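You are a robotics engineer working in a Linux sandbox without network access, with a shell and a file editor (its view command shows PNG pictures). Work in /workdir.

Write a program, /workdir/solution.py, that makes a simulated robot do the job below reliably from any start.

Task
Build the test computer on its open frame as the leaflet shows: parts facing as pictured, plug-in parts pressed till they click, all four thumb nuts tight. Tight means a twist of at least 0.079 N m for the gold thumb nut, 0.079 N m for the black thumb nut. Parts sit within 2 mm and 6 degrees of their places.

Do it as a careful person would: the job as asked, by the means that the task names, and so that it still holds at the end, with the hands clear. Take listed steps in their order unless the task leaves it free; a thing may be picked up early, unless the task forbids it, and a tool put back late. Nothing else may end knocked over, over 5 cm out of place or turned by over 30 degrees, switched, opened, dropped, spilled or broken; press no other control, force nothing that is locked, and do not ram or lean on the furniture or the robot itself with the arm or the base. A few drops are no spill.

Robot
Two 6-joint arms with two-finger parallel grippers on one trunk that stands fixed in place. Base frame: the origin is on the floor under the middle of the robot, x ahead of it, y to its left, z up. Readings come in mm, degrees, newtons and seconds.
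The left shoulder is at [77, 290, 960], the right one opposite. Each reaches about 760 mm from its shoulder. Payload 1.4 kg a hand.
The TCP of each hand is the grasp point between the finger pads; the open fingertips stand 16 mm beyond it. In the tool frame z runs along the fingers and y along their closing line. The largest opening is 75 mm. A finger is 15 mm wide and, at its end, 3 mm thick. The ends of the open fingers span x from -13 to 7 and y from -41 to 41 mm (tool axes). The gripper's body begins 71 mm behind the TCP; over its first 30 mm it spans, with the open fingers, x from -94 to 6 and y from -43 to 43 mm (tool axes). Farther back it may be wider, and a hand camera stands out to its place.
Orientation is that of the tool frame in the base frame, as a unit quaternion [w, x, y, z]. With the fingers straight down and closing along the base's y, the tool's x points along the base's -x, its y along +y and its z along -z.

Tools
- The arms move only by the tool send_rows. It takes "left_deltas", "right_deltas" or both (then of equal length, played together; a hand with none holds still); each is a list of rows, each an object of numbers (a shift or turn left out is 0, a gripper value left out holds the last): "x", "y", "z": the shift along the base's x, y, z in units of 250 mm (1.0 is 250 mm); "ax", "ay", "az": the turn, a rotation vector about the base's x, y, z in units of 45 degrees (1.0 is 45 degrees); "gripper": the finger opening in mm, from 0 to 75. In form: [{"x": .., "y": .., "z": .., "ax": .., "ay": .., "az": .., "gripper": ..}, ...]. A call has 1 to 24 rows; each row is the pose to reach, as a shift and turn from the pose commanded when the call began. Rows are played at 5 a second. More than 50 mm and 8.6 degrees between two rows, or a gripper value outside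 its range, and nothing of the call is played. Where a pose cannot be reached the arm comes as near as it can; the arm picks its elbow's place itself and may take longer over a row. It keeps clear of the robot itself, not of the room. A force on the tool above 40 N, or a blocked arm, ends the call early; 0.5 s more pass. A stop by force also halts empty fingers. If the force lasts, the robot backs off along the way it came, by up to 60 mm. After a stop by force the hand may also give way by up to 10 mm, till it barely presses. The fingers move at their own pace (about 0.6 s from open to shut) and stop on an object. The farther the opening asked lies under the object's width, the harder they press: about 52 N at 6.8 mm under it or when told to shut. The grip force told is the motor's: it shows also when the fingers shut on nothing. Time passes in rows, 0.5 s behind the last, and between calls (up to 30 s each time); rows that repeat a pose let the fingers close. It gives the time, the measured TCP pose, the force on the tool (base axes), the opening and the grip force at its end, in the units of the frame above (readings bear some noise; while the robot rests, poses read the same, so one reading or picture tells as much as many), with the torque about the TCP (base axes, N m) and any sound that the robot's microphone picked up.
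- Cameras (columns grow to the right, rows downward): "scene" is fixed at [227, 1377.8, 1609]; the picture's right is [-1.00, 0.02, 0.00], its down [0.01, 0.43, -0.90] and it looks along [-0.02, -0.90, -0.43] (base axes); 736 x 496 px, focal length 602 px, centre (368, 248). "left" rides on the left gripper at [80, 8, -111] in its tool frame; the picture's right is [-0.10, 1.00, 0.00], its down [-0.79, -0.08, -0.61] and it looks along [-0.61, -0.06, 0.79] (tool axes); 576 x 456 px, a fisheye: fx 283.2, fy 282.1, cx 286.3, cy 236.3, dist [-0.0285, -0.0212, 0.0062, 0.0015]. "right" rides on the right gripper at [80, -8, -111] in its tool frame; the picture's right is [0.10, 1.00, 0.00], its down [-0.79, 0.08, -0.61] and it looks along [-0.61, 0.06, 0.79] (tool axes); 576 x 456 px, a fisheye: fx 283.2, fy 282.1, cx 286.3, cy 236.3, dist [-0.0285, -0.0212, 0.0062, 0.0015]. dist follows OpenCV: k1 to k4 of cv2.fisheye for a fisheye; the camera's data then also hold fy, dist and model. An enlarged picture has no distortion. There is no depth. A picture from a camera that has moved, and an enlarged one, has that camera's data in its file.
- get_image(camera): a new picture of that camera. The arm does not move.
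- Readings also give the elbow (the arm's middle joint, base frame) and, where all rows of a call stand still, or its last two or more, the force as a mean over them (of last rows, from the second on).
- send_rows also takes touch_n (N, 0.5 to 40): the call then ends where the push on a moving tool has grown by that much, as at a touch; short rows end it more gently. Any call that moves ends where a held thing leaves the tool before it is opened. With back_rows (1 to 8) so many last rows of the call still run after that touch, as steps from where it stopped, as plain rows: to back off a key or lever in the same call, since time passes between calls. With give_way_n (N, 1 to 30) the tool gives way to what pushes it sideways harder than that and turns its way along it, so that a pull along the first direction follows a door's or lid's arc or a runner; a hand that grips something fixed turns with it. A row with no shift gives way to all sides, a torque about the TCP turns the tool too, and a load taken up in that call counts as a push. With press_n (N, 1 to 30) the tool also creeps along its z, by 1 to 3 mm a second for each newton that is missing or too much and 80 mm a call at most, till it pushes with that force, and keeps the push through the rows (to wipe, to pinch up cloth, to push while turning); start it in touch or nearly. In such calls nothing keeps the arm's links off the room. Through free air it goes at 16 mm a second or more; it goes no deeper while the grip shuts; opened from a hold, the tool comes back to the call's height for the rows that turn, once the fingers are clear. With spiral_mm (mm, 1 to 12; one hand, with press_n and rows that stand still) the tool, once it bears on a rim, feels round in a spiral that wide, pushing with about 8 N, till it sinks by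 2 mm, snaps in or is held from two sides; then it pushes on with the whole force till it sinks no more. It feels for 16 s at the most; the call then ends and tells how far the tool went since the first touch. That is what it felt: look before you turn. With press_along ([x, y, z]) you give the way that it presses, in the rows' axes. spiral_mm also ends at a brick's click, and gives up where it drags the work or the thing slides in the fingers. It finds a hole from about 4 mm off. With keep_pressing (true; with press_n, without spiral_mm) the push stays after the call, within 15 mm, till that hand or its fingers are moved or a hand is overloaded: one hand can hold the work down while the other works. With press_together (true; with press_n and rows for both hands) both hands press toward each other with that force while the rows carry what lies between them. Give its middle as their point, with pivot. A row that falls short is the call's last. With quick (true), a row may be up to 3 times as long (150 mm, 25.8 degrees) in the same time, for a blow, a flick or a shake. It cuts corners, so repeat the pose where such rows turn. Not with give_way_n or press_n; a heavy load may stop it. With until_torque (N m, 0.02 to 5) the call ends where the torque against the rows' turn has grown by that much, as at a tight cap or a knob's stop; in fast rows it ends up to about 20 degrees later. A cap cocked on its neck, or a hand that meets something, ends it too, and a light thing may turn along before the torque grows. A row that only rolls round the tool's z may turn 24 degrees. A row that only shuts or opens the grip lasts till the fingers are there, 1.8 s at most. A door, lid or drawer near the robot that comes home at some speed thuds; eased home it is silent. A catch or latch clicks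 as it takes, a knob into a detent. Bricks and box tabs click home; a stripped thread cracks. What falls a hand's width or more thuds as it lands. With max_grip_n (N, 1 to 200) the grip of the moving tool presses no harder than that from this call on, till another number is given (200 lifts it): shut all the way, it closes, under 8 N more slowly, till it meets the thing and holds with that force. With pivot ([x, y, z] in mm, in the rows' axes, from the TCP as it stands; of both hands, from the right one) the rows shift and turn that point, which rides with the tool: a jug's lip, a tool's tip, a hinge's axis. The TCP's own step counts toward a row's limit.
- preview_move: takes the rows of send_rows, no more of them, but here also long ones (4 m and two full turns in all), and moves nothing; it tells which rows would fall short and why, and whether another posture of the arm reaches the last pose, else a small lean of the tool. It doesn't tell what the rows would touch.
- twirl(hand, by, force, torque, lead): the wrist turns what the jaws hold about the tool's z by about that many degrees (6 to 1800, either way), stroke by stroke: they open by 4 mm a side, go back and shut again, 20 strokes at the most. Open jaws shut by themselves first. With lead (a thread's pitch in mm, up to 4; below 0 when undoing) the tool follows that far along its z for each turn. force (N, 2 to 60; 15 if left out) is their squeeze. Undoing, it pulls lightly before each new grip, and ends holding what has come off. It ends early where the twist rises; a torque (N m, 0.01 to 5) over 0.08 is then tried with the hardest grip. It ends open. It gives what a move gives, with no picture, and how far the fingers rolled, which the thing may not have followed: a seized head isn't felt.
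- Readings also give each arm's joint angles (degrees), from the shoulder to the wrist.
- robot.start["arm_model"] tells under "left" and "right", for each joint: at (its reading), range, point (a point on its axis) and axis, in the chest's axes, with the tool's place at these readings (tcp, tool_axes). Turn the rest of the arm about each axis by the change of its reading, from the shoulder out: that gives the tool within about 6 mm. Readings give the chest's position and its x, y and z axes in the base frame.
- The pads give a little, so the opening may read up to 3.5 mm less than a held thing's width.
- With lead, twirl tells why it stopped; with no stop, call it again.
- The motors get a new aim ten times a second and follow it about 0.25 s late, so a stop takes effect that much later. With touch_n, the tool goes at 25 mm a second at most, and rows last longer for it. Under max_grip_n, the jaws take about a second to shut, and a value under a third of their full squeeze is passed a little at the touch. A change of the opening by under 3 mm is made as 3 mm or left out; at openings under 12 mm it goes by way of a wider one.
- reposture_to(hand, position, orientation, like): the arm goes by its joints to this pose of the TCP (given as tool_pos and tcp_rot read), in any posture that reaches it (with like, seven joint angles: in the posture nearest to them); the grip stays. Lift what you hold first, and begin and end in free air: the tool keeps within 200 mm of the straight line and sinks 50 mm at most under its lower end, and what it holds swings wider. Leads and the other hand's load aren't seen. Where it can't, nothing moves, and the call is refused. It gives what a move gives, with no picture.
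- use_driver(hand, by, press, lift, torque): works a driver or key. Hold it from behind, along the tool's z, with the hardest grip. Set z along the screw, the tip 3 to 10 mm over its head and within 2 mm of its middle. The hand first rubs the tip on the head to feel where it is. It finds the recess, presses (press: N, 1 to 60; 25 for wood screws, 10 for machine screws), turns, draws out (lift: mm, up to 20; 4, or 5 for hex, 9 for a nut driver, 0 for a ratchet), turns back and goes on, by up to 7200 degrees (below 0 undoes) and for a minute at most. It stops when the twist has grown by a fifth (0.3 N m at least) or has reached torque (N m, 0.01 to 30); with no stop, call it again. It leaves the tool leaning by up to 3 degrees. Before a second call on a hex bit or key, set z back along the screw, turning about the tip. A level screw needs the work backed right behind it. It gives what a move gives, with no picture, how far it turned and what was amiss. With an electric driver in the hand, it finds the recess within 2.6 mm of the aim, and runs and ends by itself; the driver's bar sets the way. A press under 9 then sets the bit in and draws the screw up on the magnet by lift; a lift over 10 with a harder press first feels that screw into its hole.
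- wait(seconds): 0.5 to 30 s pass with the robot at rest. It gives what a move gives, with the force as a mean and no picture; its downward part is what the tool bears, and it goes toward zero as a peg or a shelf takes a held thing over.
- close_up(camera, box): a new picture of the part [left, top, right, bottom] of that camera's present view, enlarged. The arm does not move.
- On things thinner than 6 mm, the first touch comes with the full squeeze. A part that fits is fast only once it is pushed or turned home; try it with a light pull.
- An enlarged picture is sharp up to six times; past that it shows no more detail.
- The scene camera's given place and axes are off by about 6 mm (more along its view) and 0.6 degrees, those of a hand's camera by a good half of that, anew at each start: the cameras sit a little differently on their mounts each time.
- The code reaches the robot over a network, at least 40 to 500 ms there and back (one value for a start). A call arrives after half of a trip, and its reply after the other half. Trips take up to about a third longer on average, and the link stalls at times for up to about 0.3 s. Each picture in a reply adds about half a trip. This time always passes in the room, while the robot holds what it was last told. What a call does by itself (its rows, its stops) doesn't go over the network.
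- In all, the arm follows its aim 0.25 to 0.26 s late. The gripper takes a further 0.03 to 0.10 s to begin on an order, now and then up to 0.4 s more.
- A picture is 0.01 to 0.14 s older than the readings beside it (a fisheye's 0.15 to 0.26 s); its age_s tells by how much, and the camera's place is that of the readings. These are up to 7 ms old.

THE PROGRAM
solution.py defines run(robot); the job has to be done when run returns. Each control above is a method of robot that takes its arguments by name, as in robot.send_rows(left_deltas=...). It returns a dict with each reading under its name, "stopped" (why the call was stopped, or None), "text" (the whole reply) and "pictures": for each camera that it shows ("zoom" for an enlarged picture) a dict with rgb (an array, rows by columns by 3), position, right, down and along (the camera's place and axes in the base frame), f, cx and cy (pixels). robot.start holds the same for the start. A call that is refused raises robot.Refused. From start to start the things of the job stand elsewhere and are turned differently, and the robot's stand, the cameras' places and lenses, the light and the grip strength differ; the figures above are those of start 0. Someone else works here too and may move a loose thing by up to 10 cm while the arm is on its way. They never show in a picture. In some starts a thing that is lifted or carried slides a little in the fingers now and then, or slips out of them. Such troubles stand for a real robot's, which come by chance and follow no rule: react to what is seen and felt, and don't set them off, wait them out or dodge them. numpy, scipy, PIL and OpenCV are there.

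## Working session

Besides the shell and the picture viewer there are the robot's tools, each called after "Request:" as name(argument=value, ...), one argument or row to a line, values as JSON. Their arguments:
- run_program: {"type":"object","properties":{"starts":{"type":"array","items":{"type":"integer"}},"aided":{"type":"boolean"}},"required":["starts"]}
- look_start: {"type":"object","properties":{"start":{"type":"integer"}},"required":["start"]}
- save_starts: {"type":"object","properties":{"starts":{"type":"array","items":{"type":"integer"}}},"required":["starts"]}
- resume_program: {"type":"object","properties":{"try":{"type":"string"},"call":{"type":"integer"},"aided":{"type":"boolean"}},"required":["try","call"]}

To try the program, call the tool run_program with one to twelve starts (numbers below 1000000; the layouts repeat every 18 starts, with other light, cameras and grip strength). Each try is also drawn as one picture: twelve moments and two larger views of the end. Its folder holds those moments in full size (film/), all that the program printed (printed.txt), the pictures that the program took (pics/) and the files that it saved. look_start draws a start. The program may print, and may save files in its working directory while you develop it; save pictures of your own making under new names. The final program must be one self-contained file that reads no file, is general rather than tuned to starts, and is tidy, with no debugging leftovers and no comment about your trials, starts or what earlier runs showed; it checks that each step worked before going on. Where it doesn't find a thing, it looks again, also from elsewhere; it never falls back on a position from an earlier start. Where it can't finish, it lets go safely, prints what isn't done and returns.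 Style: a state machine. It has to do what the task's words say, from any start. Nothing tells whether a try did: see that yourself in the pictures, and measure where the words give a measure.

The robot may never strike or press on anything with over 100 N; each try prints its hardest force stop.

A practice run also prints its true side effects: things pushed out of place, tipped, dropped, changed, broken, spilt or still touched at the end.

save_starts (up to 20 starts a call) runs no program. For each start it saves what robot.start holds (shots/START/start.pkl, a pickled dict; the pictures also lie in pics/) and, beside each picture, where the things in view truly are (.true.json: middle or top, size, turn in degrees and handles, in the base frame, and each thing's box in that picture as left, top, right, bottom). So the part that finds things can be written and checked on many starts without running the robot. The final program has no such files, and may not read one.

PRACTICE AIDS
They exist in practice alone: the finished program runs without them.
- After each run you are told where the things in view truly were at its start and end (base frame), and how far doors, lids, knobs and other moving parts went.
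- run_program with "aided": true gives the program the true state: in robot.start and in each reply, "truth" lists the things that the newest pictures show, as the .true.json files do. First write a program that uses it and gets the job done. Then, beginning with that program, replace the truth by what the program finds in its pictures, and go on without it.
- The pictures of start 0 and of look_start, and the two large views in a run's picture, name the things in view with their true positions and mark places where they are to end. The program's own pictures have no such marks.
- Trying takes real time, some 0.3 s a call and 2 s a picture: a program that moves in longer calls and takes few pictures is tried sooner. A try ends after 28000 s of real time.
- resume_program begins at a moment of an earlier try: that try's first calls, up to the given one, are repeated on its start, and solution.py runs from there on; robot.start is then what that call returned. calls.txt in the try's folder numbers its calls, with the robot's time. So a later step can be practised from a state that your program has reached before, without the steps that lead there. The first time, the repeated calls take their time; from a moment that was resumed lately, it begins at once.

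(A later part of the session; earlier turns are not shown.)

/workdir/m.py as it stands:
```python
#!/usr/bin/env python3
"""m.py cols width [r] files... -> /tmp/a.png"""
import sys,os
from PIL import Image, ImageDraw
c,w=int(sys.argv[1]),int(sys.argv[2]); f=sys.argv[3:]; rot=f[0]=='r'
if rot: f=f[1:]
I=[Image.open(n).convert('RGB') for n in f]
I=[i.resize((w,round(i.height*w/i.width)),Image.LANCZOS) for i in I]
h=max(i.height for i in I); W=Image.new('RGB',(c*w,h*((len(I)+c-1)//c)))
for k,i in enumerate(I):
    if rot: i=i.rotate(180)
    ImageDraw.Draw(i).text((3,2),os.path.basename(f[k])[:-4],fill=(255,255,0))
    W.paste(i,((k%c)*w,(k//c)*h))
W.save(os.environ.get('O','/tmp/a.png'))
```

View /tmp/a.png

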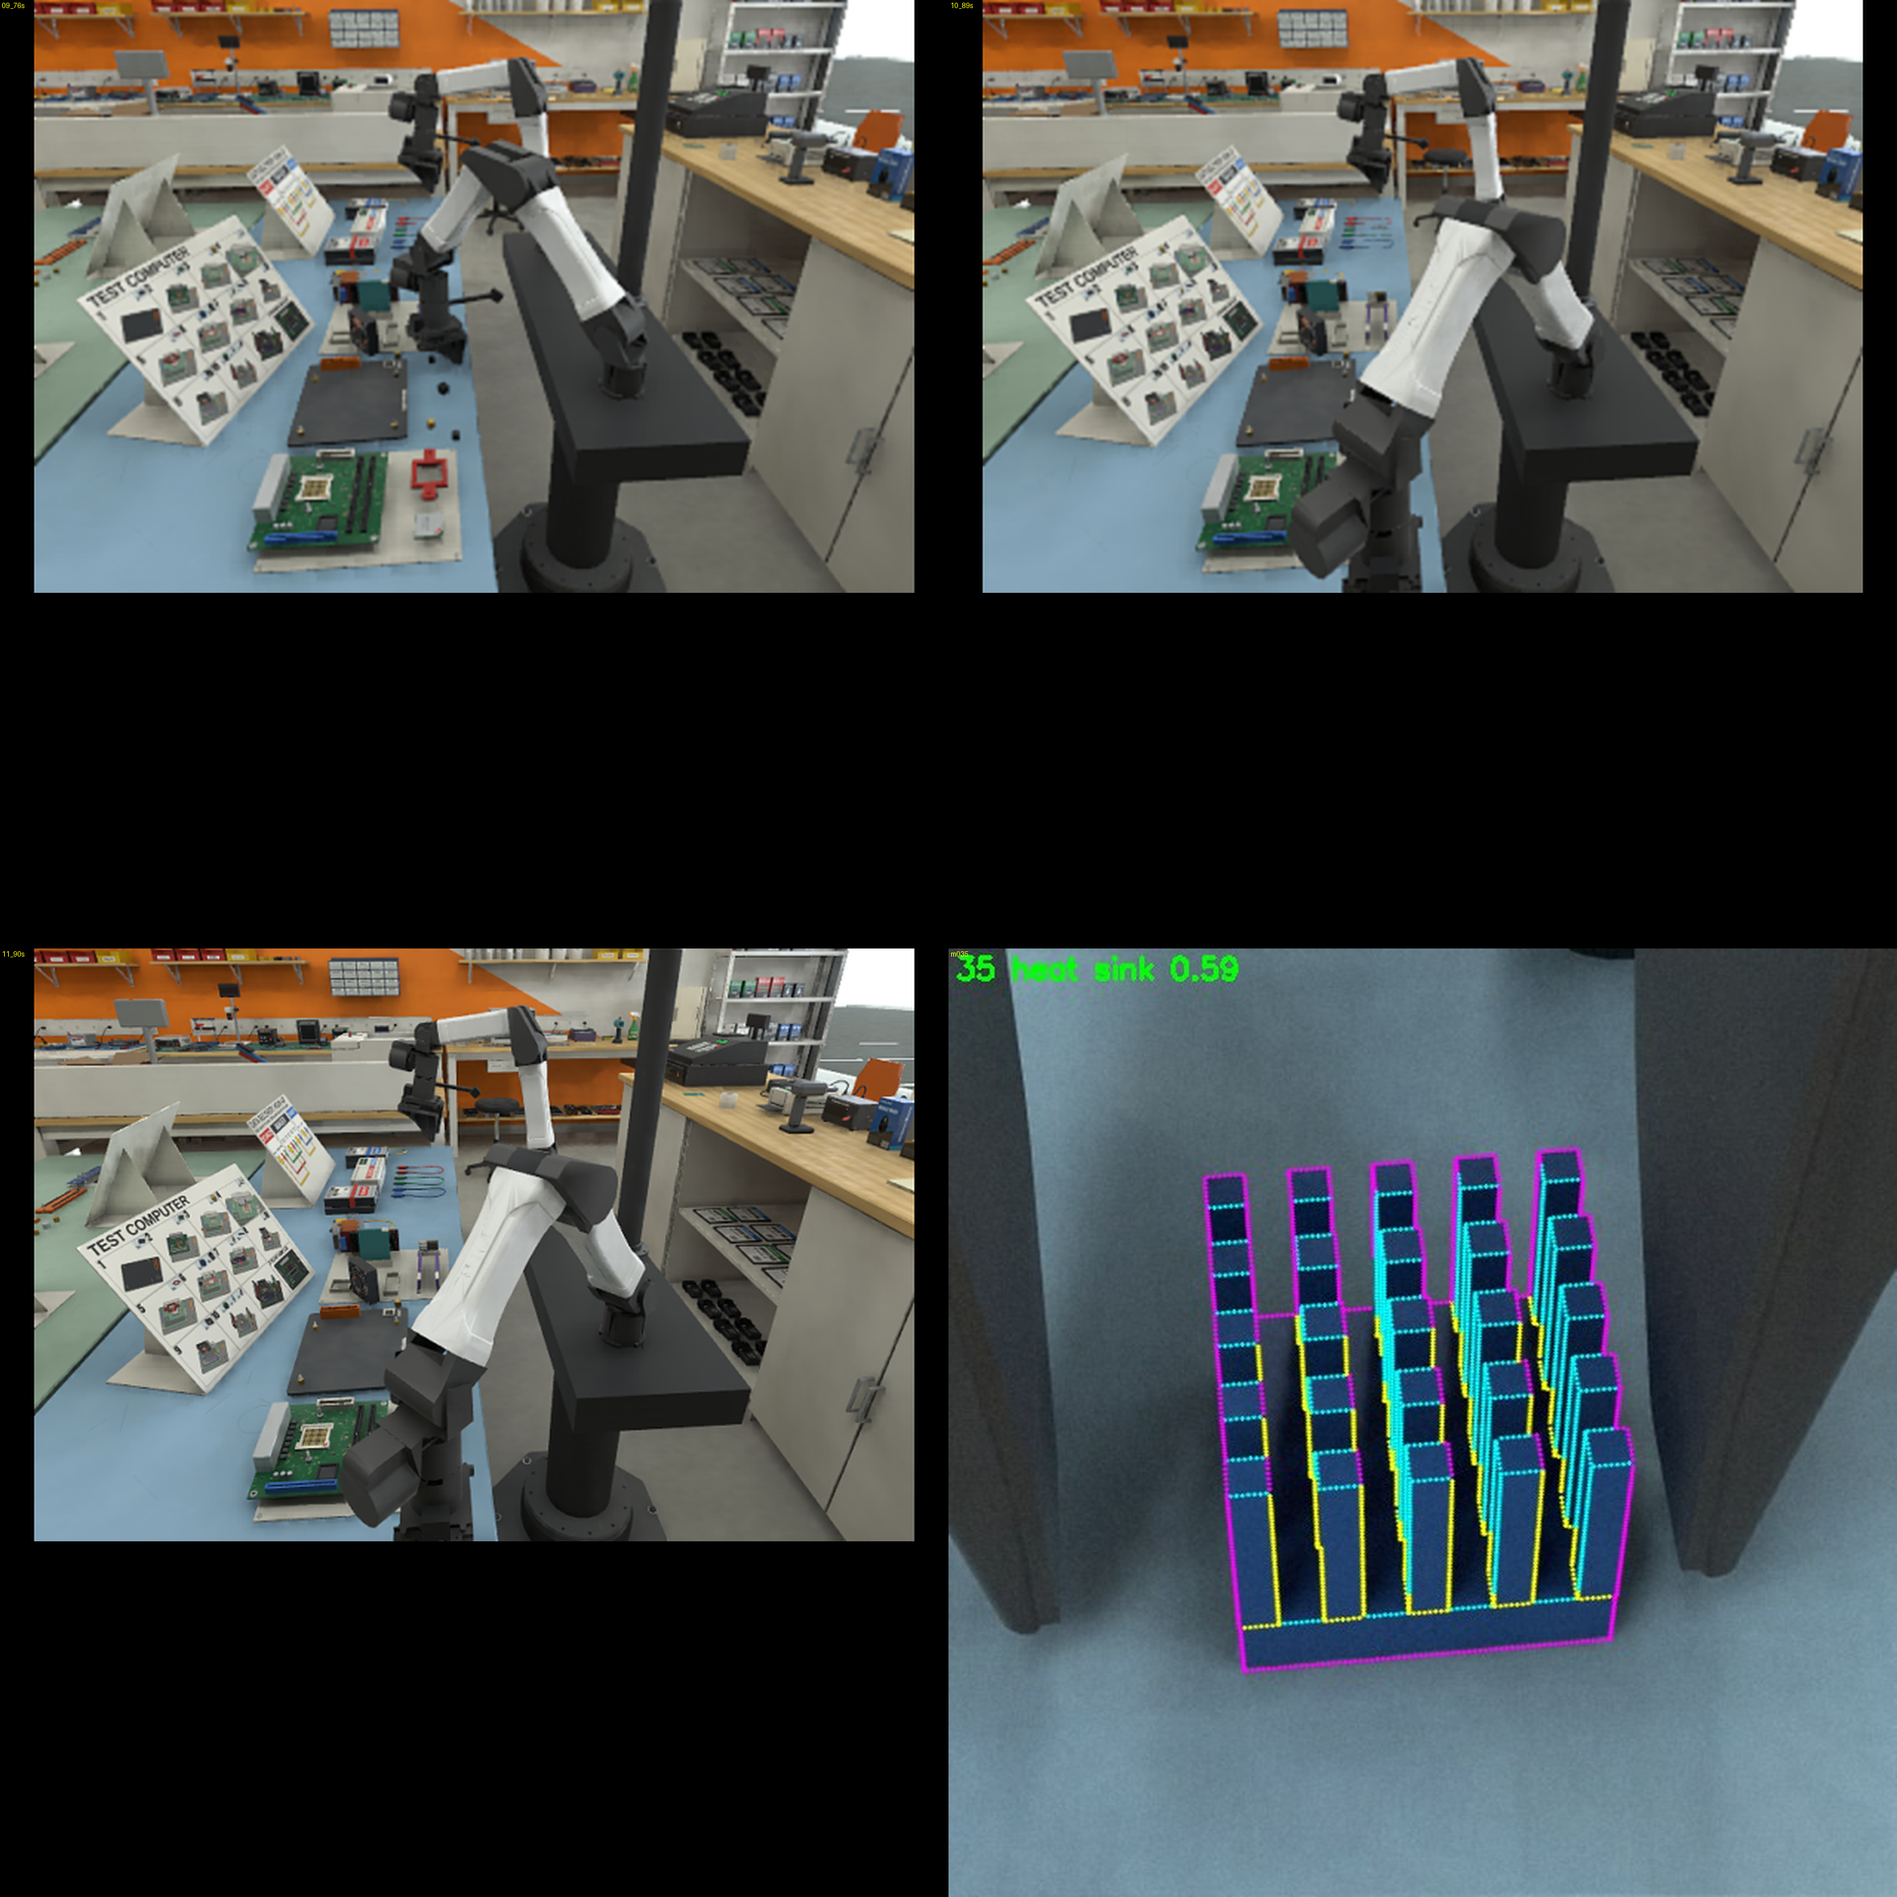

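```bash
cd /workdir && ./m.py 3 560 runs/039_start7/m074.jpg runs/039_start7/m075.jpg runs/039_start7/m076.jpg; cat src/c_vision.py | sed -n 150,480p
```

```text
    count = len(flat)
    flat = np.vstack([flat, np.zeros((-count % 512, 2), np.float32)]).reshape(-1, 512, 2)
    values = cv2.remap(image, flat, None, cv2.INTER_LINEAR, borderMode=cv2.BORDER_REPLICATE)
    return values.reshape(-1, *image.shape[2:])[:count].reshape(*np.shape(pixels)[:-1], *image.shape[2:])


def tones(rgb):
    """Brightness and two colour axes that do not change with exposure."""
    logs = np.log(np.maximum(rgb, 0) + 12.0)
    red, green, blue = logs[..., 0], logs[..., 1], logs[..., 2]
    return np.stack([(red + green + blue) / 3, red - blue, green - (red + blue) / 2], -1)


def likeness(seen, expected):
    """How well seen colours agree with expected ones, from 0 to 1; one half where none is expected."""
    want = tones(np.nan_to_num(expected, nan=100.0))
    miss = tones(seen) - want
    slack = 0.13 + 0.3 * np.hypot(want[..., 1], want[..., 2])
    dimming = np.where(miss[..., 0] < 0, 0.62, 0.48)
    value = np.exp(-0.5 * ((miss[..., 0] / dimming) ** 2 + (miss[..., 1] ** 2 + miss[..., 2] ** 2) / slack ** 2))
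    return np.where(np.isnan(expected[..., 0]), 0.5, value)


class View:
    """A picture, its lens and the camera's pose."""

    def __init__(self, picture, eye=None, gain=(1.0, 1.0, 1.0)):
        self.rgb = picture["rgb"].astype(np.float32) * np.float32(gain)
        self.size = np.array(self.rgb.shape[1::-1])
        self.focal = np.array([picture["f"], picture.get("fy", picture["f"])], float)
        self.centre = np.array([picture["cx"], picture["cy"]], float) - 0.5
        self.dist = np.array(picture["dist"], float) if "dist" in picture else None
        axes = np.array([picture["right"], picture["down"], picture["along"]], float).T
        self.read = pose(picture["position"], Rotation.from_matrix(axes).as_matrix())
        self.eye = self.read if eye is None else eye
        self.blurs = {}

    def bent(self, angle):
        square = angle * angle
        k = self.dist
        return angle * (1 + square * (k[0] + square * (k[1] + square * (k[2] + square * k[3]))))

    def project(self, points):
        local = (points - self.eye[:3, 3]) @ self.eye[:3, :3]
        if self.dist is None:
            return local[..., :2] / np.maximum(local[..., 2:], 1.0) * self.focal + self.centre
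        off = np.hypot(local[..., :1], local[..., 1:2]) + 1e-9
        return local[..., :2] / off * self.bent(np.arctan2(off, local[..., 2:])) * self.focal + self.centre

    def rays(self, pixels):
        flat = (np.asarray(pixels, float) - self.centre) / self.focal
        if self.dist is None:
            return unit(np.concatenate([flat, np.ones_like(flat[..., :1])], -1)) @ self.eye[:3, :3].T
        off = np.linalg.norm(flat, axis=-1, keepdims=True) + 1e-9
        angle = off.copy()
        for _ in range(6):
            angle = np.minimum(angle + off - self.bent(angle), 1.5)
        return np.concatenate([flat / off * np.sin(angle), np.cos(angle)], -1) @ self.eye[:3, :3].T

    def on_level(self, pixels, height):
        rays = self.rays(pixels)
        return self.eye[:3, 3] + rays * (height - self.eye[2, 3]) / np.minimum(rays[..., 2:], -1e-3)

    def shows(self, pixels, border=3.0):
        inside = ((pixels > border) & (pixels < self.size - 1 - border)).all(-1)
        if self.dist is not None:
            inside &= np.linalg.norm(pixels - self.centre, axis=-1) < 0.97 * self.focal[0] - border
        return inside

    def grain(self, point):
        """Millimetres to a pixel at a point."""
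        across = unit(np.cross(point - self.eye[:3, 3], self.eye[:3, 1]))
        return 1.0 / max(norm(self.project(point + across) - self.project(point)), 1e-3)

    def blurred(self, sigma):
        sigma = max(0.7, round(sigma * 2) / 2)
        if sigma not in self.blurs:
            self.blurs[sigma] = cv2.GaussianBlur(self.rgb, (0, 0), sigma)
        return self.blurs[sigma]


# -------------------------------------------------------------- model fitting

def shaded(colour, normal):
    return colour * np.maximum(0.62 + 0.38 * normal[:, 2:], 0.45)


def points_along(ends, step):
    """Evenly spaced points on a set of edges, with the index of the edge for each."""
    lengths = np.linalg.norm(ends[:, 1] - ends[:, 0], axis=1)
    totals = np.cumsum(lengths)
    marks = np.arange(step / 2, lengths.sum(), step)
    edge = np.minimum(np.searchsorted(totals, marks), len(totals) - 1)
    share = 1 - (totals[edge] - marks) / lengths[edge]
    return ends[edge, 0] + (ends[edge, 1] - ends[edge, 0]) * share[:, None], edge


class Outline:
    """Points on those edges of a shape that a view should show, with the colours on either side."""

    def __init__(self, view, shape, frame, others=(), most=500):
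        origin = view.eye[:3, 3]
        facing = shape.normals @ apply(inverse(frame), origin) > shape.offsets
        front = facing[shape.faces]
        ends = shape.edges[np.where(shape.soft, front[:, 0] != front[:, 1], front.any(1))]
        step = np.linalg.norm(ends[:, 1] - ends[:, 0], axis=1).sum() / 1500 + 0.01
        points = apply(frame, points_along(ends, step)[0])
        points = points[view.shows(view.project(points))]
        self.grain = view.grain(np.median(points, axis=0)) if len(points) else 1e3
        local, edge = points_along(ends, max(3.0 * self.grain, step * len(points) / (3 * most)))
        keep = view.shows(view.project(apply(frame, local)))
        edge, local = edge[keep], local[keep]
        along = unit(ends[edge, 1] - ends[edge, 0])
        points = apply(frame, local)
        reach = np.linalg.norm(points - origin, axis=1)
        across = np.cross(unit(points - origin), along @ frame[:3, :3].T)
        usable = np.linalg.norm(across, axis=1) > 0.2
        across = unit(across)
        sides = np.vstack([points + across * k for k in (-0.03, 0.03, -1.5 * self.grain, 1.5 * self.grain)])
        depth, colour, normal, which = (a.reshape(4, len(points), *a.shape[1:]) for a in
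                                        cast([(shape, frame), *others], origin, unit(sides - origin), 3.0))
        usable &= (np.abs(depth[:2].min(0) - reach) < 0.6) & (which[:2] == 0).any(0)
        usable &= ~((which[2:] != 0) & (depth[2:] < reach - 3)).any(0)
        usable &= ~(np.isnan(colour[2:, :, 0]) & (which[2:] == 0)).any(0)
        same = (colour[2] == colour[3]).all(1)
        usable &= ~((colour[0] == colour[1]).all(1) & ((normal[0] * normal[1]).sum(1) > 0.85))
        usable &= ~(same & ((normal[2] * normal[3]).sum(1) > 0.85))
        self.points, self.along, self.across = local[usable], along[usable], across[usable] @ frame[:3, :3]
        self.before, self.after = shaded(colour[2], normal[2])[usable], shaded(colour[3], normal[3])[usable]
        change = np.nan_to_num(self.after - self.before)
        self.signed = (np.linalg.norm(change, axis=1) > 45) & ~same[usable]
        self.toward = unit(change)
        self.weight = np.where(self.signed, 1.0, np.where(same[usable], 0.35, 0.7))
        self.view, self.frame = view, frame

    def in_picture(self):
        """Pixel, direction along the edge and direction across it for each point."""
        points, axes = apply(self.frame, self.points), self.frame[:3, :3]
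        pixels = self.view.project(points)
        along = unit(self.view.project(points + 0.1 * self.along @ axes.T) - pixels)
        across = along[:, ::-1] * (1, -1)
        side = self.view.project(points + 0.1 * self.across @ axes.T) - pixels
        return pixels, along, across * np.sign((across * side).sum(1))[:, None]

    def slopes(self, middle):
        """Pixels that each point moves across its edge for a twist about a middle."""
        points = apply(self.frame, self.points)
        pixels, _, across = self.in_picture()
        slope = np.stack([((self.view.project(points + 0.1 * e) - pixels) * across).sum(1) * 10 for e in np.eye(3)], 1)
        return np.hstack([slope, np.radians(np.cross(points - middle, slope))])

    def strength(self, before, after):
        """How much colours on the two sides of each point look like its edge, from 0 to 1."""
        change = after - before
        size = np.linalg.norm(change, axis=-1)
        size = np.where(self.signed, np.maximum((change * self.toward).sum(-1), 0), size)
        return size / (size + 8.0 + 0.1 * (before + after).mean(-1))

    def profiles(self, offsets, sigma):
        """Edge evidence at the given pixel offsets across each point's edge."""
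        pixels, along, across = self.in_picture()
        image = self.view.blurred(sigma)
        pitch = offsets[1] - offsets[0]
        near, far = max(1, round(sigma / pitch)), max(2, round(2.2 * sigma / pitch))
        stretch = offsets[0] + pitch * np.arange(-far, len(offsets) + far)
        spots = pixels + stretch[:, None, None] * across
        line = sum(sample(image, spots + k * sigma * along) for k in (-1.5, 0, 1.5)) / 3
        count = len(offsets)
        score = self.strength(line[far - near:far - near + count], line[far + near:far + near + count])
        score = score ** 2 * (0.3 + 0.7 * np.sqrt(likeness(line[:count], self.before) *
                                                 likeness(line[2 * far:], self.after)))
        return (score * self.view.shows(spots[far:far + count])).T

    def rate(self, frames, blur):
        """Edge evidence for poses near the outline's own. blur: in millimetres."""
        if len(self.points) < 4:
            return np.zeros(len(frames))
        sigma = min(max(0.8, blur / self.grain), 10.0)
        image = self.view.blurred(sigma)
        across = self.in_picture()[2] * 1.3 * sigma
        pixels = self.view.project(placed(frames, self.points))
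        before, after = sample(image, pixels - across), sample(image, pixels + across)
        value = self.strength(before, after) * (0.15 + 0.85 * np.sqrt(
            likeness(before, self.before) * likeness(after, self.after)))
        return value * self.view.shows(pixels) @ self.weight / (self.weight.sum() + 3)


class Pattern:
    """Points on a shape and round it, with the colours that a view should show there."""

    def __init__(self, view, shape, frame, others=(), across=18):
        origin = view.eye[:3, 3]
        pixels = view.project(apply(frame, np.vstack([shape.corners, shape.edges.mean(1)])))
        margin = 0.1 * np.ptp(pixels, axis=0).max() + 1
        low, high = np.maximum(pixels.min(0) - margin, 0), np.minimum(pixels.max(0) + margin, view.size)
        step = math.sqrt(np.prod(np.maximum(high - low, 1))) / across
        grid = np.stack(np.meshgrid(*(np.arange(a, max(b, a + 1), step) for a, b in zip(low, high))), -1)
        rays = view.rays(grid.reshape(-1, 2))
        depth, colour, normal, which = cast([(shape, frame), *others], origin, rays, 3.0)
        own = which == 0
        near = cv2.dilate(own.reshape(grid.shape[:2]).astype(np.uint8), np.ones((5, 5))).ravel() > 0
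        distance = norm(apply(frame, shape.middle) - origin)
        keep = near & ~np.isnan(colour[:, 0]) & view.shows(grid.reshape(-1, 2))
        keep &= own | (depth > distance - shape.radius)
        depth = np.where(own, depth, np.minimum(depth, distance + shape.radius))
        self.points = apply(inverse(frame), origin + rays[keep] * depth[keep, None])
        self.colours, self.own = shaded(colour, normal)[keep], own[keep]
        _, kind, counts = np.unique(np.c_[colour, own][keep], axis=0, return_inverse=True, return_counts=True)
        self.weight = 1 / np.sqrt(counts[kind.ravel()] + 6.0)
        self.view = view

    def rate(self, frames):
        """Agreement of the colours for poses near the pattern's own, from 0 to 1."""
        if self.own.sum() < 4:
            return np.zeros(len(frames))
        pixels = self.view.project(placed(frames, self.points))
        value = likeness(sample(self.view.blurred(0.7), pixels), self.colours)
        value = np.where(self.view.shows(pixels), value, 0.3)
        inner, outer = self.weight * self.own, self.weight * ~self.own
        return value @ inner / inner.sum() * np.sqrt((value @ outer + 0.3) / (outer.sum() + 0.4))


def peaks(scores, offsets):
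    """Keeps only the local maxima of each profile, at their exact offsets."""
    left, centre, right = scores[:, :-2], scores[:, 1:-1], scores[:, 2:]
    top = (centre > left) & (centre >= right)
    exact = 0.5 * (left - right) / np.minimum(left - 2 * centre + right, -1e-9)
    return centre * top, offsets[1:-1] + np.clip(exact, -0.5, 0.5) * (offsets[1] - offsets[0])


class Match:
    """The pose of a shape in some views, found from a guess and its covariance (twists about the shape's middle)."""

    def __init__(self, views, shape, guess, covariance, others=(), most=400):
        self.views, self.shape, self.guess, self.others, self.most = views, shape, guess, others, most
        self.middle = apply(guess, shape.middle)
        self.prior = self.covariance = covariance
        self.twist, self.support, self.count = np.zeros(6), 0.0, 0

    @property
    def frame(self):
        return twisted(self.guess, self.middle, self.twist)

    @property
    def surprise(self):
        return math.sqrt(self.twist @ np.linalg.solve(self.prior, self.twist))

    def outlines(self, most):
        found = [Outline(view, self.shape, self.frame, self.others, most) for view in self.views]
        return [outline for outline in found if len(outline.points) >= 4]

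    def colouring(self):
        """How well the colours agree at the fitted pose."""
        patterns = [Pattern(view, self.shape, self.frame, self.others) for view in self.views]
        seen = [pattern.own.sum() * 1.0 for pattern in patterns]
        return sum(p.rate(self.frame[None])[0] * n for p, n in zip(patterns, seen)) / (sum(seen) + 1)

    def solve(self):
        """Searches as widely as the covariance asks for, then draws the shape onto the edges."""
        outlines = self.outlines(120)
        if not outlines:
            return self
        slopes = np.vstack([outline.slopes(self.middle) * outline.grain for outline in outlines])
        doubt = math.sqrt(np.mean((slopes @ self.prior * slopes).sum(1)))
        if doubt < 0.8:
            return self.refine(3.0 * doubt)
        trials = []
        for twist in self.search(outlines, slopes, doubt):
            trial = copy.copy(self)
            trial.twist = twist
            trials.append(trial.refine(max(1.8, 0.15 * doubt)))
        return max(trials, key=lambda trial: trial.support - 0.004 * trial.surprise ** 2)

    def search(self, outlines, slopes, doubt):
        """Promising twists, by drawing ever closer samples round the best ones."""
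        random = np.random.default_rng(0)
        root = np.linalg.cholesky(self.prior)
        sizes, ways = np.linalg.eigh(root.T @ slopes.T @ slopes @ root / len(slopes))
        root, sizes = root @ ways, np.sqrt(np.maximum(sizes, 1e-6))
        across = int(np.clip(self.shape.radius / 8, 18, 50))
        patterns = [Pattern(outline.view, self.shape, self.guess, self.others, across) for outline in outlines]
        best, width = np.zeros((1, 6)), 1.3 * doubt
        finest = max(0.5, min(outline.grain for outline in outlines))
        while True:
            steps = random.normal(size=(400, 6)) * np.minimum(width / sizes, 1.3 / len(best) ** 0.3)
            draws = np.vstack([best, best[random.integers(len(best), size=400)] + steps * random.uniform(0.3, 1, (400, 1))])
            frames = twisted(self.guess, self.middle, draws @ root.T)
            scores = sum(outline.rate(frames, 0.2 * width) for outline in outlines)
            scores += sum(pattern.rate(frames) for pattern in patterns) * min(width / finest / 3, 2.0)
            scores = scores / len(outlines) - 0.002 * (draws ** 2).sum(1)
            order = np.argsort(-scores)
            best = draws[spaced(draws * sizes, order, 0.35 * width, 8)]
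            width *= 0.8 if doubt > 8 else 0.55
            if width < finest:
                close = order[scores[order] > 0.88 * scores.max()]
                return draws[spaced(draws * sizes, close if len(close) else order, 2 * finest, 2)] @ root.T

    def refine(self, reach):
        """Draws the shape onto the edges that lie within a reach in millimetres."""
        prior = np.linalg.inv(self.prior)
        while True:
            outlines = self.outlines(self.most)
            if not outlines:
                self.support, self.count, self.covariance = 0.0, 0, self.prior
                return self
            lines = []
            for outline in outlines:
                wide = max(reach / outline.grain, 3.0)
                offsets = np.linspace(-wide - 1, wide + 1, int(min(4 * wide, 40)) // 2 * 2 + 5)
                scores = outline.profiles(offsets, max(0.8, min(wide / 6, 0.5 / outline.grain)))
                lines.append((outline.slopes(self.middle + self.twist[:3]), *peaks(scores, offsets), outline.weight, wide))
            step = np.zeros(6)
            for narrow in (0.6, 0.6, 0.45, 0.45, 0.3, 0.3, 0.25):
                information, pull, found, total = prior.copy(), -prior @ self.twist, 0.0, 0.0
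                for rows, scores, places, weight, wide in lines:
                    width = max(narrow * wide, 0.9)
                    chance = scores * np.exp(-0.5 * ((places - (rows @ step)[:, None]) / width) ** 2)
                    mass = chance.sum(1)
                    target = (chance * places).sum(1) / (mass + 1e-12)
                    trust = weight * mass / (mass + 0.05)
                    scale = min(1.0, 40.0 / weight.sum()) * trust / (0.7 * width) ** 2
                    information += (rows.T * scale) @ rows
                    pull += rows.T @ (scale * target)
                    found, total = found + trust.sum(), total + weight.sum()
                step = np.linalg.solve(information, pull)
            self.twist = self.twist + step
            self.support, self.count, self.covariance = found / total, int(total), np.linalg.inv(information)
            finest = 3.0 * min(outline.grain for outline in outlines)
            if reach <= finest:
                return self
            reach = max(reach / 2.2, 0.9 * finest)
```

View /tmp/a.png

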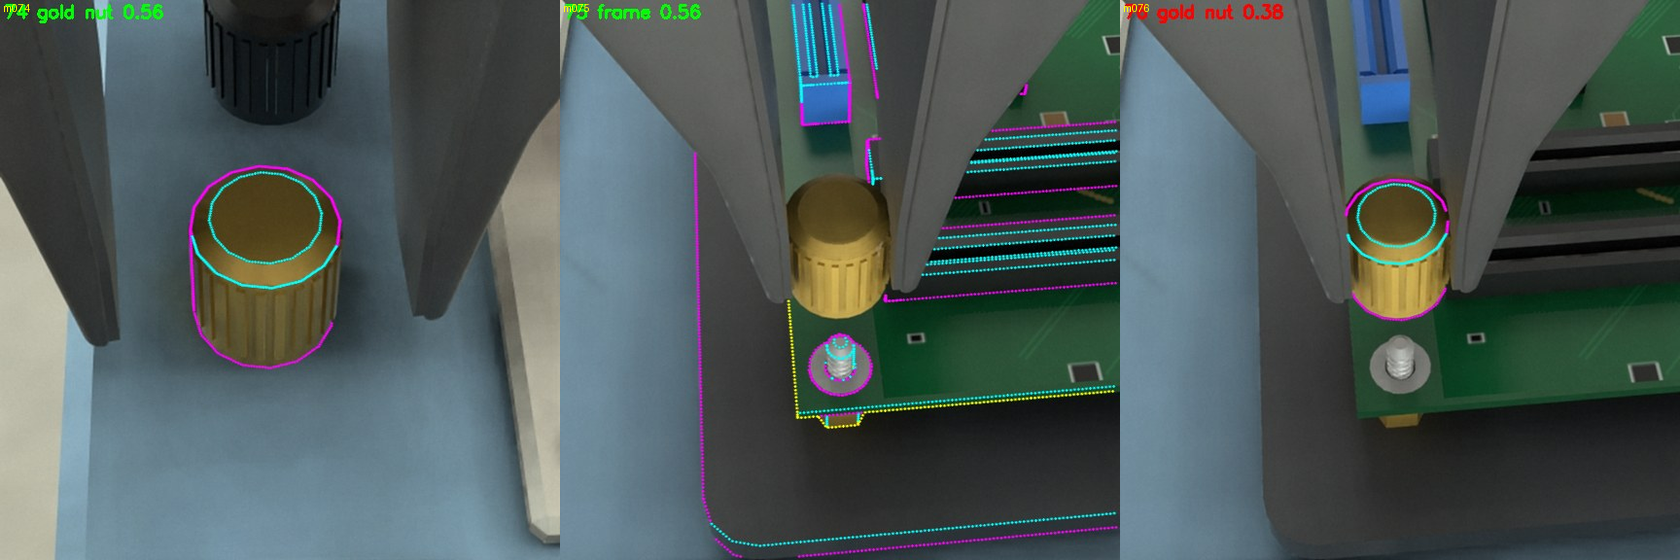

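```bash
cd /workdir && cat src/e_world.py && sed -n 1,209p src/d_models.py
```

```text
# ------------------------------------------------------- what is known, and how well

class Belief:
    """A Kalman filter over the arms' calibration and the poses of all things."""

    def __init__(self):
        self.covariance = np.zeros((0, 0))
        self.members = []

    def enrol(self, member, covariance):
        size = len(self.covariance)
        member.slot = slice(size, size + len(covariance))
        self.covariance = np.pad(self.covariance, (0, len(covariance)))
        self.members.append(member)
        self.reset(member, covariance)

    def reset(self, member, covariance):
        self.covariance[member.slot] = self.covariance[:, member.slot] = 0.0
        self.covariance[member.slot, member.slot] = covariance

    def loosen(self, member, covariance):
        self.covariance[member.slot, member.slot] += covariance

    def rows(self, member, block):
        result = np.zeros((len(block), len(self.covariance)))
        result[:, member.slot] = block
        return result

    def doubt(self, rows):
        return rows @ self.covariance @ rows.T

    def learn(self, rows, prior, value, posterior):
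        """Takes in what has been learnt of a quantity: its prior covariance, its value and its new covariance."""
        gain = np.linalg.solve(prior, rows @ self.covariance).T
        change = gain @ value
        for member in self.members:
            member.correct(change[member.slot])
        self.covariance -= gain @ (prior - posterior) @ gain.T
        self.covariance = (self.covariance + self.covariance.T) / 2

    def tie(self, rows, covariance):
        """Takes in that a quantity is as expected, to within a covariance."""
        prior = self.doubt(rows) + covariance
        self.learn(rows, prior, np.zeros(len(rows)), np.zeros_like(prior))


class Posture:
    """Joint readings and the direction in which each joint moved last."""

    def __init__(self, q, trend):
        self.q, self.trend = np.array(q, float), np.array(trend, float)


class Calibration:
    """Where a hand and its camera truly are for given joint readings."""

    STAND, JOINTS, DRIFT, MOUNT = slice(0, 6), slice(6, 36), slice(30, 36), slice(36, 42)
    WANDER = np.array([0.07, 0.1, 0.12, 0.25, 0.2, 0.2])
    SPREAD = np.concatenate([(1.0, 1.0, 2.0, 0.15, 0.15, 0.15), (0.5, 0.8, 1.5, 3.0, 1.8, 2.0),
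                             (0.2, 0.4, 0.3, 0.6, 1.2, 0.3), (0.01, 0.6, 1.0, 3.0, 5.0, 12.0),
                             (0.08, 0.05, 0.03, 0.05, 0.06, 0.05), WANDER, (3.0, 3.0, 3.5, 0.35, 0.35, 0.5)])
    USUAL = np.array([0.0, 30.0, 80.0, 50.0, 90.0, 0.0])

    def __init__(self, chain, mount, belief):
        self.chain, self.mount, self.belief = chain, mount, belief
        self.values = np.zeros(len(self.SPREAD))
        belief.enrol(self, np.diag(self.SPREAD ** 2))

    def correct(self, change):
        self.values = self.values + change

    def terms(self, posture):
        """Each joint's error is made of an offset, a scale error, sag, backlash and a slow drift."""
        points, hinges, tool = self.chain.links(posture.q)
        weight = (np.cross(UP, apply(tool, (-35.0, 0.0, -95.0)) - points) * hinges).sum(1) / 300
        return np.hstack([np.eye(6), np.diag((posture.q - self.USUAL) / 50), np.diag(weight),
                          np.diag(posture.trend), np.eye(6)])

    def stand(self):
        return twisted(np.eye(4), self.chain.base, self.values[self.STAND])

    def errors(self, posture):
        return self.terms(posture) @ self.values[self.JOINTS]

    def tool(self, posture):
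        return self.stand() @ self.chain.tool(posture.q + self.errors(posture))

    def eye(self, posture):
        return self.tool(posture) @ twisted(self.mount, self.mount[:3, 3], self.values[self.MOUNT])

    def tool_rows(self, posture, point):
        """How the hand's twist about a point depends on the filter's state."""
        points, hinges, _ = self.chain.links(posture.q + self.errors(posture))
        points, hinges = apply(self.stand(), points), hinges @ self.stand()[:3, :3].T
        block = np.zeros((6, len(self.values)))
        block[:, self.STAND] = lever(pose(points[0]), point)
        block[:, self.JOINTS] = np.vstack([np.radians(np.cross(hinges, point - points)).T, hinges.T]) @ self.terms(posture)
        return self.belief.rows(self, block)

    def eye_rows(self, posture, point):
        rows = self.tool_rows(posture, point)
        rows[:, self.slot][:, self.MOUNT] = lever(pose(self.eye(posture)[:3, 3], self.tool(posture)[:3, :3]), point)
        return rows

    def wander(self, distance):
        """Lets the drift forget itself over a distance (degrees) that the joints have moved."""
        keep = math.exp(-distance / 60.0)
        index = np.arange(self.slot.start, self.slot.stop)[self.DRIFT]
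        covariance = self.belief.covariance
        covariance[index] *= keep
        covariance[:, index] *= keep
        covariance[index, index] += (1 - keep ** 2) * self.WANDER ** 2
        self.values[self.DRIFT] *= keep

    def exact(self, tool, trend=np.zeros(6)):
        """Joint readings at which the hand truly has a pose."""
        true = q = self.chain.joints(inverse(self.stand()) @ tool)
        for _ in range(3):
            q = true - self.errors(Posture(q, trend))
        return q

    def roughly(self, tools):
        """Joint readings, to about a degree, for many true poses."""
        true = self.chain.joints(inverse(self.stand()) @ tools)
        offsets, scales = self.values[self.JOINTS].reshape(5, 6)[:2]
        q = true - offsets - scales * (true - self.USUAL) / 50
        q[..., 2] = np.minimum(q[..., 2], 19.0 + 4.0 * (true[..., 2] - 14.5))
        return q

    def leeway(self, tools):
        return leeway(self.roughly(tools))


class Thing:
    """A thing on the bench or in a hand. Its pose is kept in the world, or in the tool frame while it is held."""

    def __init__(self, name, kind, belief):
        self.name, self.kind, self.shape, self.belief = name, kind, kind.shape, belief
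        self.local, self.hand, self.width, self.seen = None, None, 0.0, False
        belief.enrol(self, np.zeros((6, 6)))

    @property
    def pose(self):
        return self.local if self.hand is None else self.hand.tool @ self.local

    @property
    def middle(self):
        return apply(self.pose, self.shape.middle)

    def put(self, local, covariance, hand=None):
        self.local, self.hand = local, hand
        self.belief.reset(self, covariance)

    def correct(self, change):
        if self.local is not None:
            self.local = twisted(self.local, apply(self.local, self.shape.middle), change)

    def rows(self, point):
        """How the thing's twist about a point depends on the filter's state."""
        if self.hand is None:
            return self.belief.rows(self, lever(pose(self.middle), point))
        own = self.belief.rows(self, lever(pose(self.middle, self.hand.tool[:3, :3]), point))
        return own + self.hand.calibration.tool_rows(self.hand.posture, point)


# -------------------------------------------------------------------- models
# A part's axes are those of the finished computer: x away from the viewer of the leaflet, y to the left, z up.

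FINGER = (74, 77, 76)
TIP = 16.0
FINGER_LEVELS = ((TIP, -5.9, 0.1, 2.8), (-11.3, -29.7, 0.9, 7.6), (-52.0, -65.4, 3.5, 24.5))


def hand_body():
    """Gripper body, wrist and camera in the tool frame."""
    return [box((-94, 7), (-43, 43), (-86, -62), None, sharp=False),
            rod(-44, 0, 60, (-200, -86), None, sides=8, sharp=False),
            box((-20, 75), (-12, 12), (-150, -125), None, sharp=False),
            box((-18, 18), (-20, 20), (-25, -1), None, pose((80, 0, -111), ry(-37)), sharp=False)]


@functools.lru_cache(maxsize=64)
def hand_shape(opening):
    solids = hand_body()
    for side in (1, -1):
        rings = [oblong((back, 6.6), (side * (opening / 2 + inner), side * (opening / 2 + outer)), z)
                 for z, back, inner, outer in FINGER_LEVELS]
        solids += [Solid(rings[0], rings[1], FINGER), Solid(rings[1], rings[2], FINGER),
                   box((-94, 7), sorted((side * (opening / 2 + 3), side * (opening / 2 + 25))), (-66, -52), None,
                       sharp=False)]
    return Shape(solids)


GREEN, SILVER, WHITE, BLACK = (50, 88, 62), (166, 170, 168), (172, 172, 158), (34, 35, 35)
BLUE, RED, GREY, PITCH = (52, 92, 150), (142, 54, 49), (58, 60, 60), (18, 18, 18)
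BRASS, COPPER, SNOW, TRAY = (140, 118, 58), (176, 111, 68), (212, 215, 205), (139, 140, 128)
GOLD = (150, 125, 55)
BEVEL = (1.2, 1.2)
CPU_AT, STUD_SPREAD, HOLE_SPREAD = (16.0, -12.0), 42.0, 78.0


def threaded_stud(x, y, zs, colour, width, start):
    """A hexagonal spacer with a pointed thread on it. zs: foot, shoulder and tip."""
    return [rod(x, y, width, zs[:2], colour, sides=6, start=start),
            rod(x, y, 4.1, (zs[1], zs[2] - 1.4), SILVER, sides=10),
            rod(x, y, (4.1, 2.0), (zs[2] - 1.4, zs[2]), SILVER, sides=10)]


def board_model():
    """Origin: the middle of the top face."""
    x, y = CPU_AT
    solids = [box((-85, 85), (-85, 85), (-1.6, 0), GREEN), box((61.5, 85.4), (-59.7, 44.2), (0, 28.2), SILVER),
              box(span(x, 41), span(y, 41), (0, 2.9), WHITE), box(span(x, 32.8), span(y, 32.8), (0, 3), (105, 94, 62)),
              prism([(x - 20.6, y + 20.6), (x - 13.4, y + 20.6), (x - 20.6, y + 13.4)], (0, 5.1), (150, 58, 50)),
              *well(-13, 53, (26.5, 26.5), (0, 4.8), 3, BLACK, BEVEL), box(span(-13, 25), span(53, 25), (0, 1), GREY),
              *well(16, 76, (91.8, 8.3), (0, 10.3), 3, BLUE, BEVEL), box(span(16, 90), span(76, 6), (0, 1), BLUE),
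              *well(-4, -76, (56.8, 14.8), (0, 10.9), 3.1, WHITE, BEVEL), box(span(-4, 55), span(-76, 12), (0, 1), WHITE)]
    solids += [box(span(53.1, 7.3), span(-44 + 11 * k, 7.3), (0, 4.2), GREY) for k in range(7)]
    solids += [rod(36 + 9 * k, 55, 6.4, (0, 7.9), SILVER, sides=10) for k in range(3)]
    for slot in (-44, -63):
        solids += well(slot, 0, (8.3, 139.7), (0, 6.9), 3, BLACK, BEVEL)
        solids.append(box(span(slot, 6), span(0, 138), (0, 1), PITCH))
    for side in (1, -1):
        solids += threaded_stud(x, y + side * STUD_SPREAD, (0, 5.9, 19.6), (110, 112, 110), 8.6, 0)
        solids.append(wall(span(x, 46.8), span(y + side * 21.9, 3), (0, 5.5), WHITE, (0, -side), BEVEL))
        for end in (1, -1):
            solids += [wall(span(x + end * 21.9, 3), span(y + side * 17.2, 12.4), (0, 5.5), WHITE, (-end, 0), BEVEL),
                       rod(end * HOLE_SPREAD, side * HOLE_SPREAD, 9.5, (0, 0.05), SILVER),
                       rod(end * HOLE_SPREAD, side * HOLE_SPREAD, 4.6, (0, 0.08), (85, 88, 85))]
    return Shape(solids)


def processor_model():
    def cut(half, corner):
        return [(half, half), (corner - half, half), (-half, half - corner), (-half, -half), (half, -half)]

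    stripe = [(-16.6, 5.7), (-5.7, 16.6), (-9.4, 16.6), (-16.6, 9.4)]
    return Shape([prism(cut(20, 7), (0, 1.6), GREEN), prism(cut(18.5, 7.3), (1.6, 4.7), SILVER),
                  prism(stripe, (4.7, 4.75), (165, 60, 54))])


def contact_frame_model():
    solids = well(0, 0, (54, 54), (0, 7), 8, RED, BEVEL)
    for side in (1, -1):
        solids += [box((-9, 9), span(side * 38.5, 25), (0, 7), RED),
                   rod(0, side * STUD_SPREAD, 4.7, (6.9, 7.03), (50, 22, 20))]
    return Shape(solids)


PLATE_TOP, BOARD_ON_FRAME = 10.6, (0.0, 20.0, 22.2)
STUDS = [(x, BOARD_ON_FRAME[1] + y) for x in (-HOLE_SPREAD, HOLE_SPREAD) for y in (-HOLE_SPREAD, HOLE_SPREAD)]


def frame_model():
    """Origin: on the bench under the middle of the plate."""
    arc = np.radians(np.linspace(0, 90, 4))
    arc = 8 * np.c_[np.cos(arc), np.sin(arc)]
    outline = np.vstack([arc @ rz(90 * k)[:2, :2].T + np.multiply(corner, (92, 112))
                         for k, corner in enumerate(((1, 1), (-1, 1), (-1, -1), (1, -1)))])
    z = PLATE_TOP
    solids = [prism(outline, (4.6, z), (60, 61, 61)), box((-88, 88), (-108, 108), (0, 4.6), None, sharp=False),
              *well(35, -101, (76.8, 13.9), (z, z + 22), 3, (170, 94, 44), BEVEL),
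              box(span(35, 75), span(-101, 12), (z, z + 1), (80, 46, 28)),
              *well(-62, -99, (22.7, 22.7), (z, z + 5.2), 3, WHITE, BEVEL)]
    for x, y in STUDS:
        solids += threaded_stud(x, y, (z, z + 10, z + 19.3), BRASS, 9.8, 30)
    return Shape(solids)


def nut_model(colour):
    return Shape([rod(0, 0, 13.55, (0, 13.55), colour), rod(0, 0, (13.55, 10.1), (13.55, 14.85), colour),
                  rod(0, 0, 4.5, (-0.02, 1), PITCH, sides=10)])


def heat_sink_model():
    pins = [box(span(4.5 * i, 2.1), span(4.5 * j, 2.1), (4.8, 17.9), (42, 70, 115))
            for i in range(-2, 3) for j in range(-2, 3)]
    return Shape([box((-10, 10), (-10, 10), (0, 4.8), (26, 44, 76)), *pins])


def button_model():
    foot, body = (-7.2, 7.2), (-8, 8)
    return Shape([Solid(oblong(foot, foot, 0), oblong(body, body, 0.8), BLACK), box(body, body, (0.8, 17.1), BLACK),
                  rod(0, 0, 12.5, (17.1, 21.1), (46, 108, 60))])


def memory_model():
    section = [(-3.5, 8), (3.5, 8), (3.5, 31.9), (2.3, 33.1), (-2.3, 33.1), (-3.5, 31.9)]
    return Shape([Solid(*(level(section, y)[:, [0, 2, 1]] for y in (-64.5, 64.5)), (94, 72, 140)),
                  box((-0.7, 0.7), (-66.5, 66.5), (0, 8), None), box((-3.7, 3.7), (33, 63), (28.2, 33.2), SNOW),
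                  box((-3.6, 3.6), (10, 50.2), (12.2, 26.6), SNOW)])


def power_model():
    cans = [rod(-15.1 - 9.4 * k, 1.2, 7.2, (4, 22), SILVER, pose(axes=ry(90)), sides=10) for k in range(3)]
    return Shape([box((-25, 25), (-4, 4), (0, 11.3), WHITE), box((-23.9, 23.9), (-3.9, -2), (11.3, 37.8), (175, 148, 50)),
                  box((-21.3, 1), (-2, 4.2), (11.4, 36.5), GREY), *cans])


def drive_model():
    return Shape([box((-35, 35), (-3.5, 3.5), (0, 100), (70, 126, 130)),
                  box((-35.3, -20.1), (-3.8, 3.8), (94.3, 100.1), SNOW),
                  box((-28.2, 28.2), (-3.55, 0), (31.5, 79.6), SNOW),
                  box((-28.2, 28.2), (-3.55, 0), (79.6, 92), (225, 125, 45))])


def card_model():
    return Shape([box((-72, 70.2), (-0.8, 0.8), (9.3, 68), (128, 60, 62)), box((-42.5, 42.5), (-0.8, 0.8), (0, 9.3), None),
                  box((-66, 43.5), (0.8, 15.9), (16.2, 66), BLACK), box((70.2, 71.2), (-1.8, 17), (9.6, 77.4), SILVER),
                  box((57, 70.2), (0.8, 12.1), (24, 52.6), (42, 74, 125))])


CRADLE_AT = (-34.0, 0.0, 28.0)


def cooler_model():
    x = CRADLE_AT[0]
    solids = [box((-18.5, 18.5), (-18.5, 18.5), (0, 13), COPPER),
              box((-17.9, 17.9), (-39.9, 39.9), (35.5, 103.8), (140, 142, 143)),
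              box((-17.9, 17.9), (-39.9, 39.9), (103.8, 105.8), GREY),
              *well(x, 0, (31.8, 86.6), (26, 46), 3, BLACK, BEVEL), box(span(x, 31.8), (-43.3, 43.3), (26, 28), BLACK)]
    for side in (1, -1):
        solids += [rod(11 * k, side * 26, 6.6, (105.8, 107.9), COPPER, sides=8, start=22.5) for k in (-1, 0, 1)]
        solids.append(box((-14, 14), sorted((side * 9, side * 29)), (13, 35.5), None, sharp=False))
    return Shape(solids)


def fan_model():
    """Origin: the fan's middle. The grille with the bright hub faces -x."""
    solids = [box((-12.5, 12.5), (-40, 40), (-40, 40), (46, 48, 48))]
    for side, hub in ((-1, SILVER), (1, (46, 48, 48))):
        face = pose((12.5 * side, 0, 0), ry(90 * side))
        solids += [rod(0, 0, 75, (0, 0.02), None, face, sharp=False), rod(0, 0, 27.6, (0, 0.5), hub, face, sharp=side < 0)]
        solids += [rod(i * 35.4, j * 35.4, 6, (0, 0.05), SILVER, face, sides=10) for i in (1, -1) for j in (1, -1)]
    return Shape(solids)


def board_tray_model():
    """Origin: on the bench under the middle of the mainboard."""
    return Shape([box((-192.9, 73), (-104, 104), (0, 4), TRAY), box((-65, 65), (-65, 65), (4, 19.5), None, sharp=False),
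                  box(span(-150, 22), span(60, 22), (4, 16), TRAY),
                  *(box(span(-150, 24), span(-35 + side * 28.3, 15.5), (4, 16), TRAY) for side in (1, -1))])


HOLDERS = {"near memory": (-115.2, 30, 8.3, 140, 12), "far memory": (-72.3, 30, 8.3, 140, 12),
           "power": (-93.2, -87.2, 57.3, 15, 13.2), "drive": (32, -33, 77, 14.3, 24.4),
           "card": (52, -97.3, 92, 8.3, 12.3), "fan": (-11.2, 60, 32, 87, 15.8), "cooler": (102, 60, 44, 44, 14.7)}


def rack_model():
    """The tray with the upright holders. Origin: on the bench under its middle."""
    solids = [box((-141, 141), (-119.7, 119.7), (0, 4), TRAY)]
    for x, y, length, width, height in HOLDERS.values():
        solids += well(x, y, (length, width), (4, height), 3, TRAY, BEVEL)
    return Shape(solids)


MAT, BENCH_TOP = (110, 138, 152), 740.0
BENCH_X, BENCH_Y, RACK_AT = (-240.0, 560.0), (-780.0, 175.0), (-51.9, -535.0, 0.0)


def mat_model():
    """The mat, the leaflet's stand and a keep-out block over other people's things."""
    leaflet = pose((284, -221, 0), rz(-5))
    return Shape([Solid(oblong((-122, 95), (-205, 205), 0), oblong((60, 95), (-205, 205), 270), None, leaflet, sharp=False),
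                  box(BENCH_X, (-1600, BENCH_Y[1]), (-30, 0), MAT, sharp=False),
                  box(BENCH_X, (-1600, BENCH_Y[0]), (0, 5), None, sharp=False),
                  box(BENCH_X, (-1600, BENCH_Y[0] - 100), (0, 90), None, sharp=False)])


def trays():
    return [(board_tray_model(), pose()), (rack_model(), pose(RACK_AT))]
```

```bash
cd /workdir && grep -n "^def \|^class \|^    def \|^[A-Z_, ]* = " src/a_geom.py src/b_kin.py; sed -n 1,150p src/c_vision.py | grep -n "^def \|^class \|^    def \|\"\"\""; sed -n 1,68p src/b_kin.py | grep -A8 "def hand_axes"
```

```text
src/a_geom.py:14:UP = np.array([0.0, 0.0, 1.0])
src/a_geom.py:17:def turn(vector):
src/a_geom.py:22:def turn_of(matrix):
src/a_geom.py:27:def rx(angle):
src/a_geom.py:31:def ry(angle):
src/a_geom.py:35:def rz(angle):
src/a_geom.py:39:def pose(place=(0, 0, 0), axes=None):
src/a_geom.py:47:def inverse(frame):
src/a_geom.py:51:def apply(frame, points):
src/a_geom.py:55:def shifted(frame, shift):
src/a_geom.py:60:def raised(frame, height):
src/a_geom.py:64:def turned_about(frame, point, axes):
src/a_geom.py:69:def placed(frames, points):
src/a_geom.py:74:def twisted(frame, middle, twists):
src/a_geom.py:83:def lever(frame, point):
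src/a_geom.py:91:def variances(spread, axes=None):
src/a_geom.py:97:def spaced(points, order, distance, count):
src/a_geom.py:108:def blend(first, second, share):
src/a_geom.py:113:def gap(first, second):
src/a_geom.py:118:def heading(frame):
src/a_geom.py:122:def lean(frame):
src/a_geom.py:127:def wrap(angle, period=360.0):
src/a_geom.py:131:def norm(vector):
src/a_geom.py:135:def unit(vectors):
src/a_geom.py:140:def hand_axes(yaw=0.0, pitch=0.0, roll=0.0):
src/b_kin.py:4:JOINT_LOW = np.array([-100.0, -88.0, 2.0, -88.0, 12.0, -118.0])
src/b_kin.py:5:JOINT_HIGH = np.array([100.0, 118.0, 165.0, 88.0, 168.0, 118.0])
src/b_kin.py:6:UPPER_ARM = 264.0
src/b_kin.py:7:FOREARM = np.array([245.0, 0.0, 60.0])
src/b_kin.py:8:WRIST_LINK = 74.0
src/b_kin.py:9:WRIST_TO_TCP = np.array([44.0, 0.0, 166.3])
src/b_kin.py:10:FLANGE = np.array([[0.0, 0.0, 1.0], [0.0, 1.0, 0.0], [-1.0, 0.0, 0.0]])
src/b_kin.py:13:class Chain:
src/b_kin.py:16:    def __init__(self, side):
src/b_kin.py:20:    def links(self, q):
src/b_kin.py:35:    def tool(self, q):
src/b_kin.py:38:    def jacobian(self, q):
src/b_kin.py:43:    def joints(self, tools):
src/b_kin.py:66:def leeway(q):
4:class Solid:
5:    """A convex body between two polygons with parallel sides."""
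7:    def __init__(self, under, over, colour, frame=None, sharp=True):
29:def level(outline, z):
33:def oblong(xs, ys, z):
37:def prism(outline, zs, colour, frame=None, sharp=True):
41:def box(xs, ys, zs, colour, frame=None, sharp=True):
45:def span(middle, width):
49:def rod(x, y, diameters, zs, colour, frame=None, sides=16, start=0.0, sharp=True):
56:def wall(xs, ys, zs, colour, inward, bevel=(0.0, 0.0)):
57:    """A wall whose top is bevelled on the side that inward (x, y) points to. bevel: width and depth."""
70:def well(x, y, size, zs, thickness, colour, bevel=(0.0, 0.0)):
71:    """Four walls round a middle. size: their outer measures."""
80:class Shape:
81:    """A thing made of convex solids."""
83:    def __init__(self, solids):
100:    def cast(self, origin, rays):
101:        """Distance along each ray to the shape, and the face that it meets."""
117:    def distance(self, points):
118:        """Distance of points from the shape, a little short near corners and negative inside."""
123:def joined(things):
124:    """One shape out of several (shape, pose) pairs."""
129:def cast(things, origin, rays, favour=0.0):
130:    """Depth, colour, normal and index of what each ray meets among (shape, pose) pairs. The first wins close calls."""
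147:def sample(image, pixels):
148:    """Bilinear samples of an image at pixel positions of any leading shape."""
```

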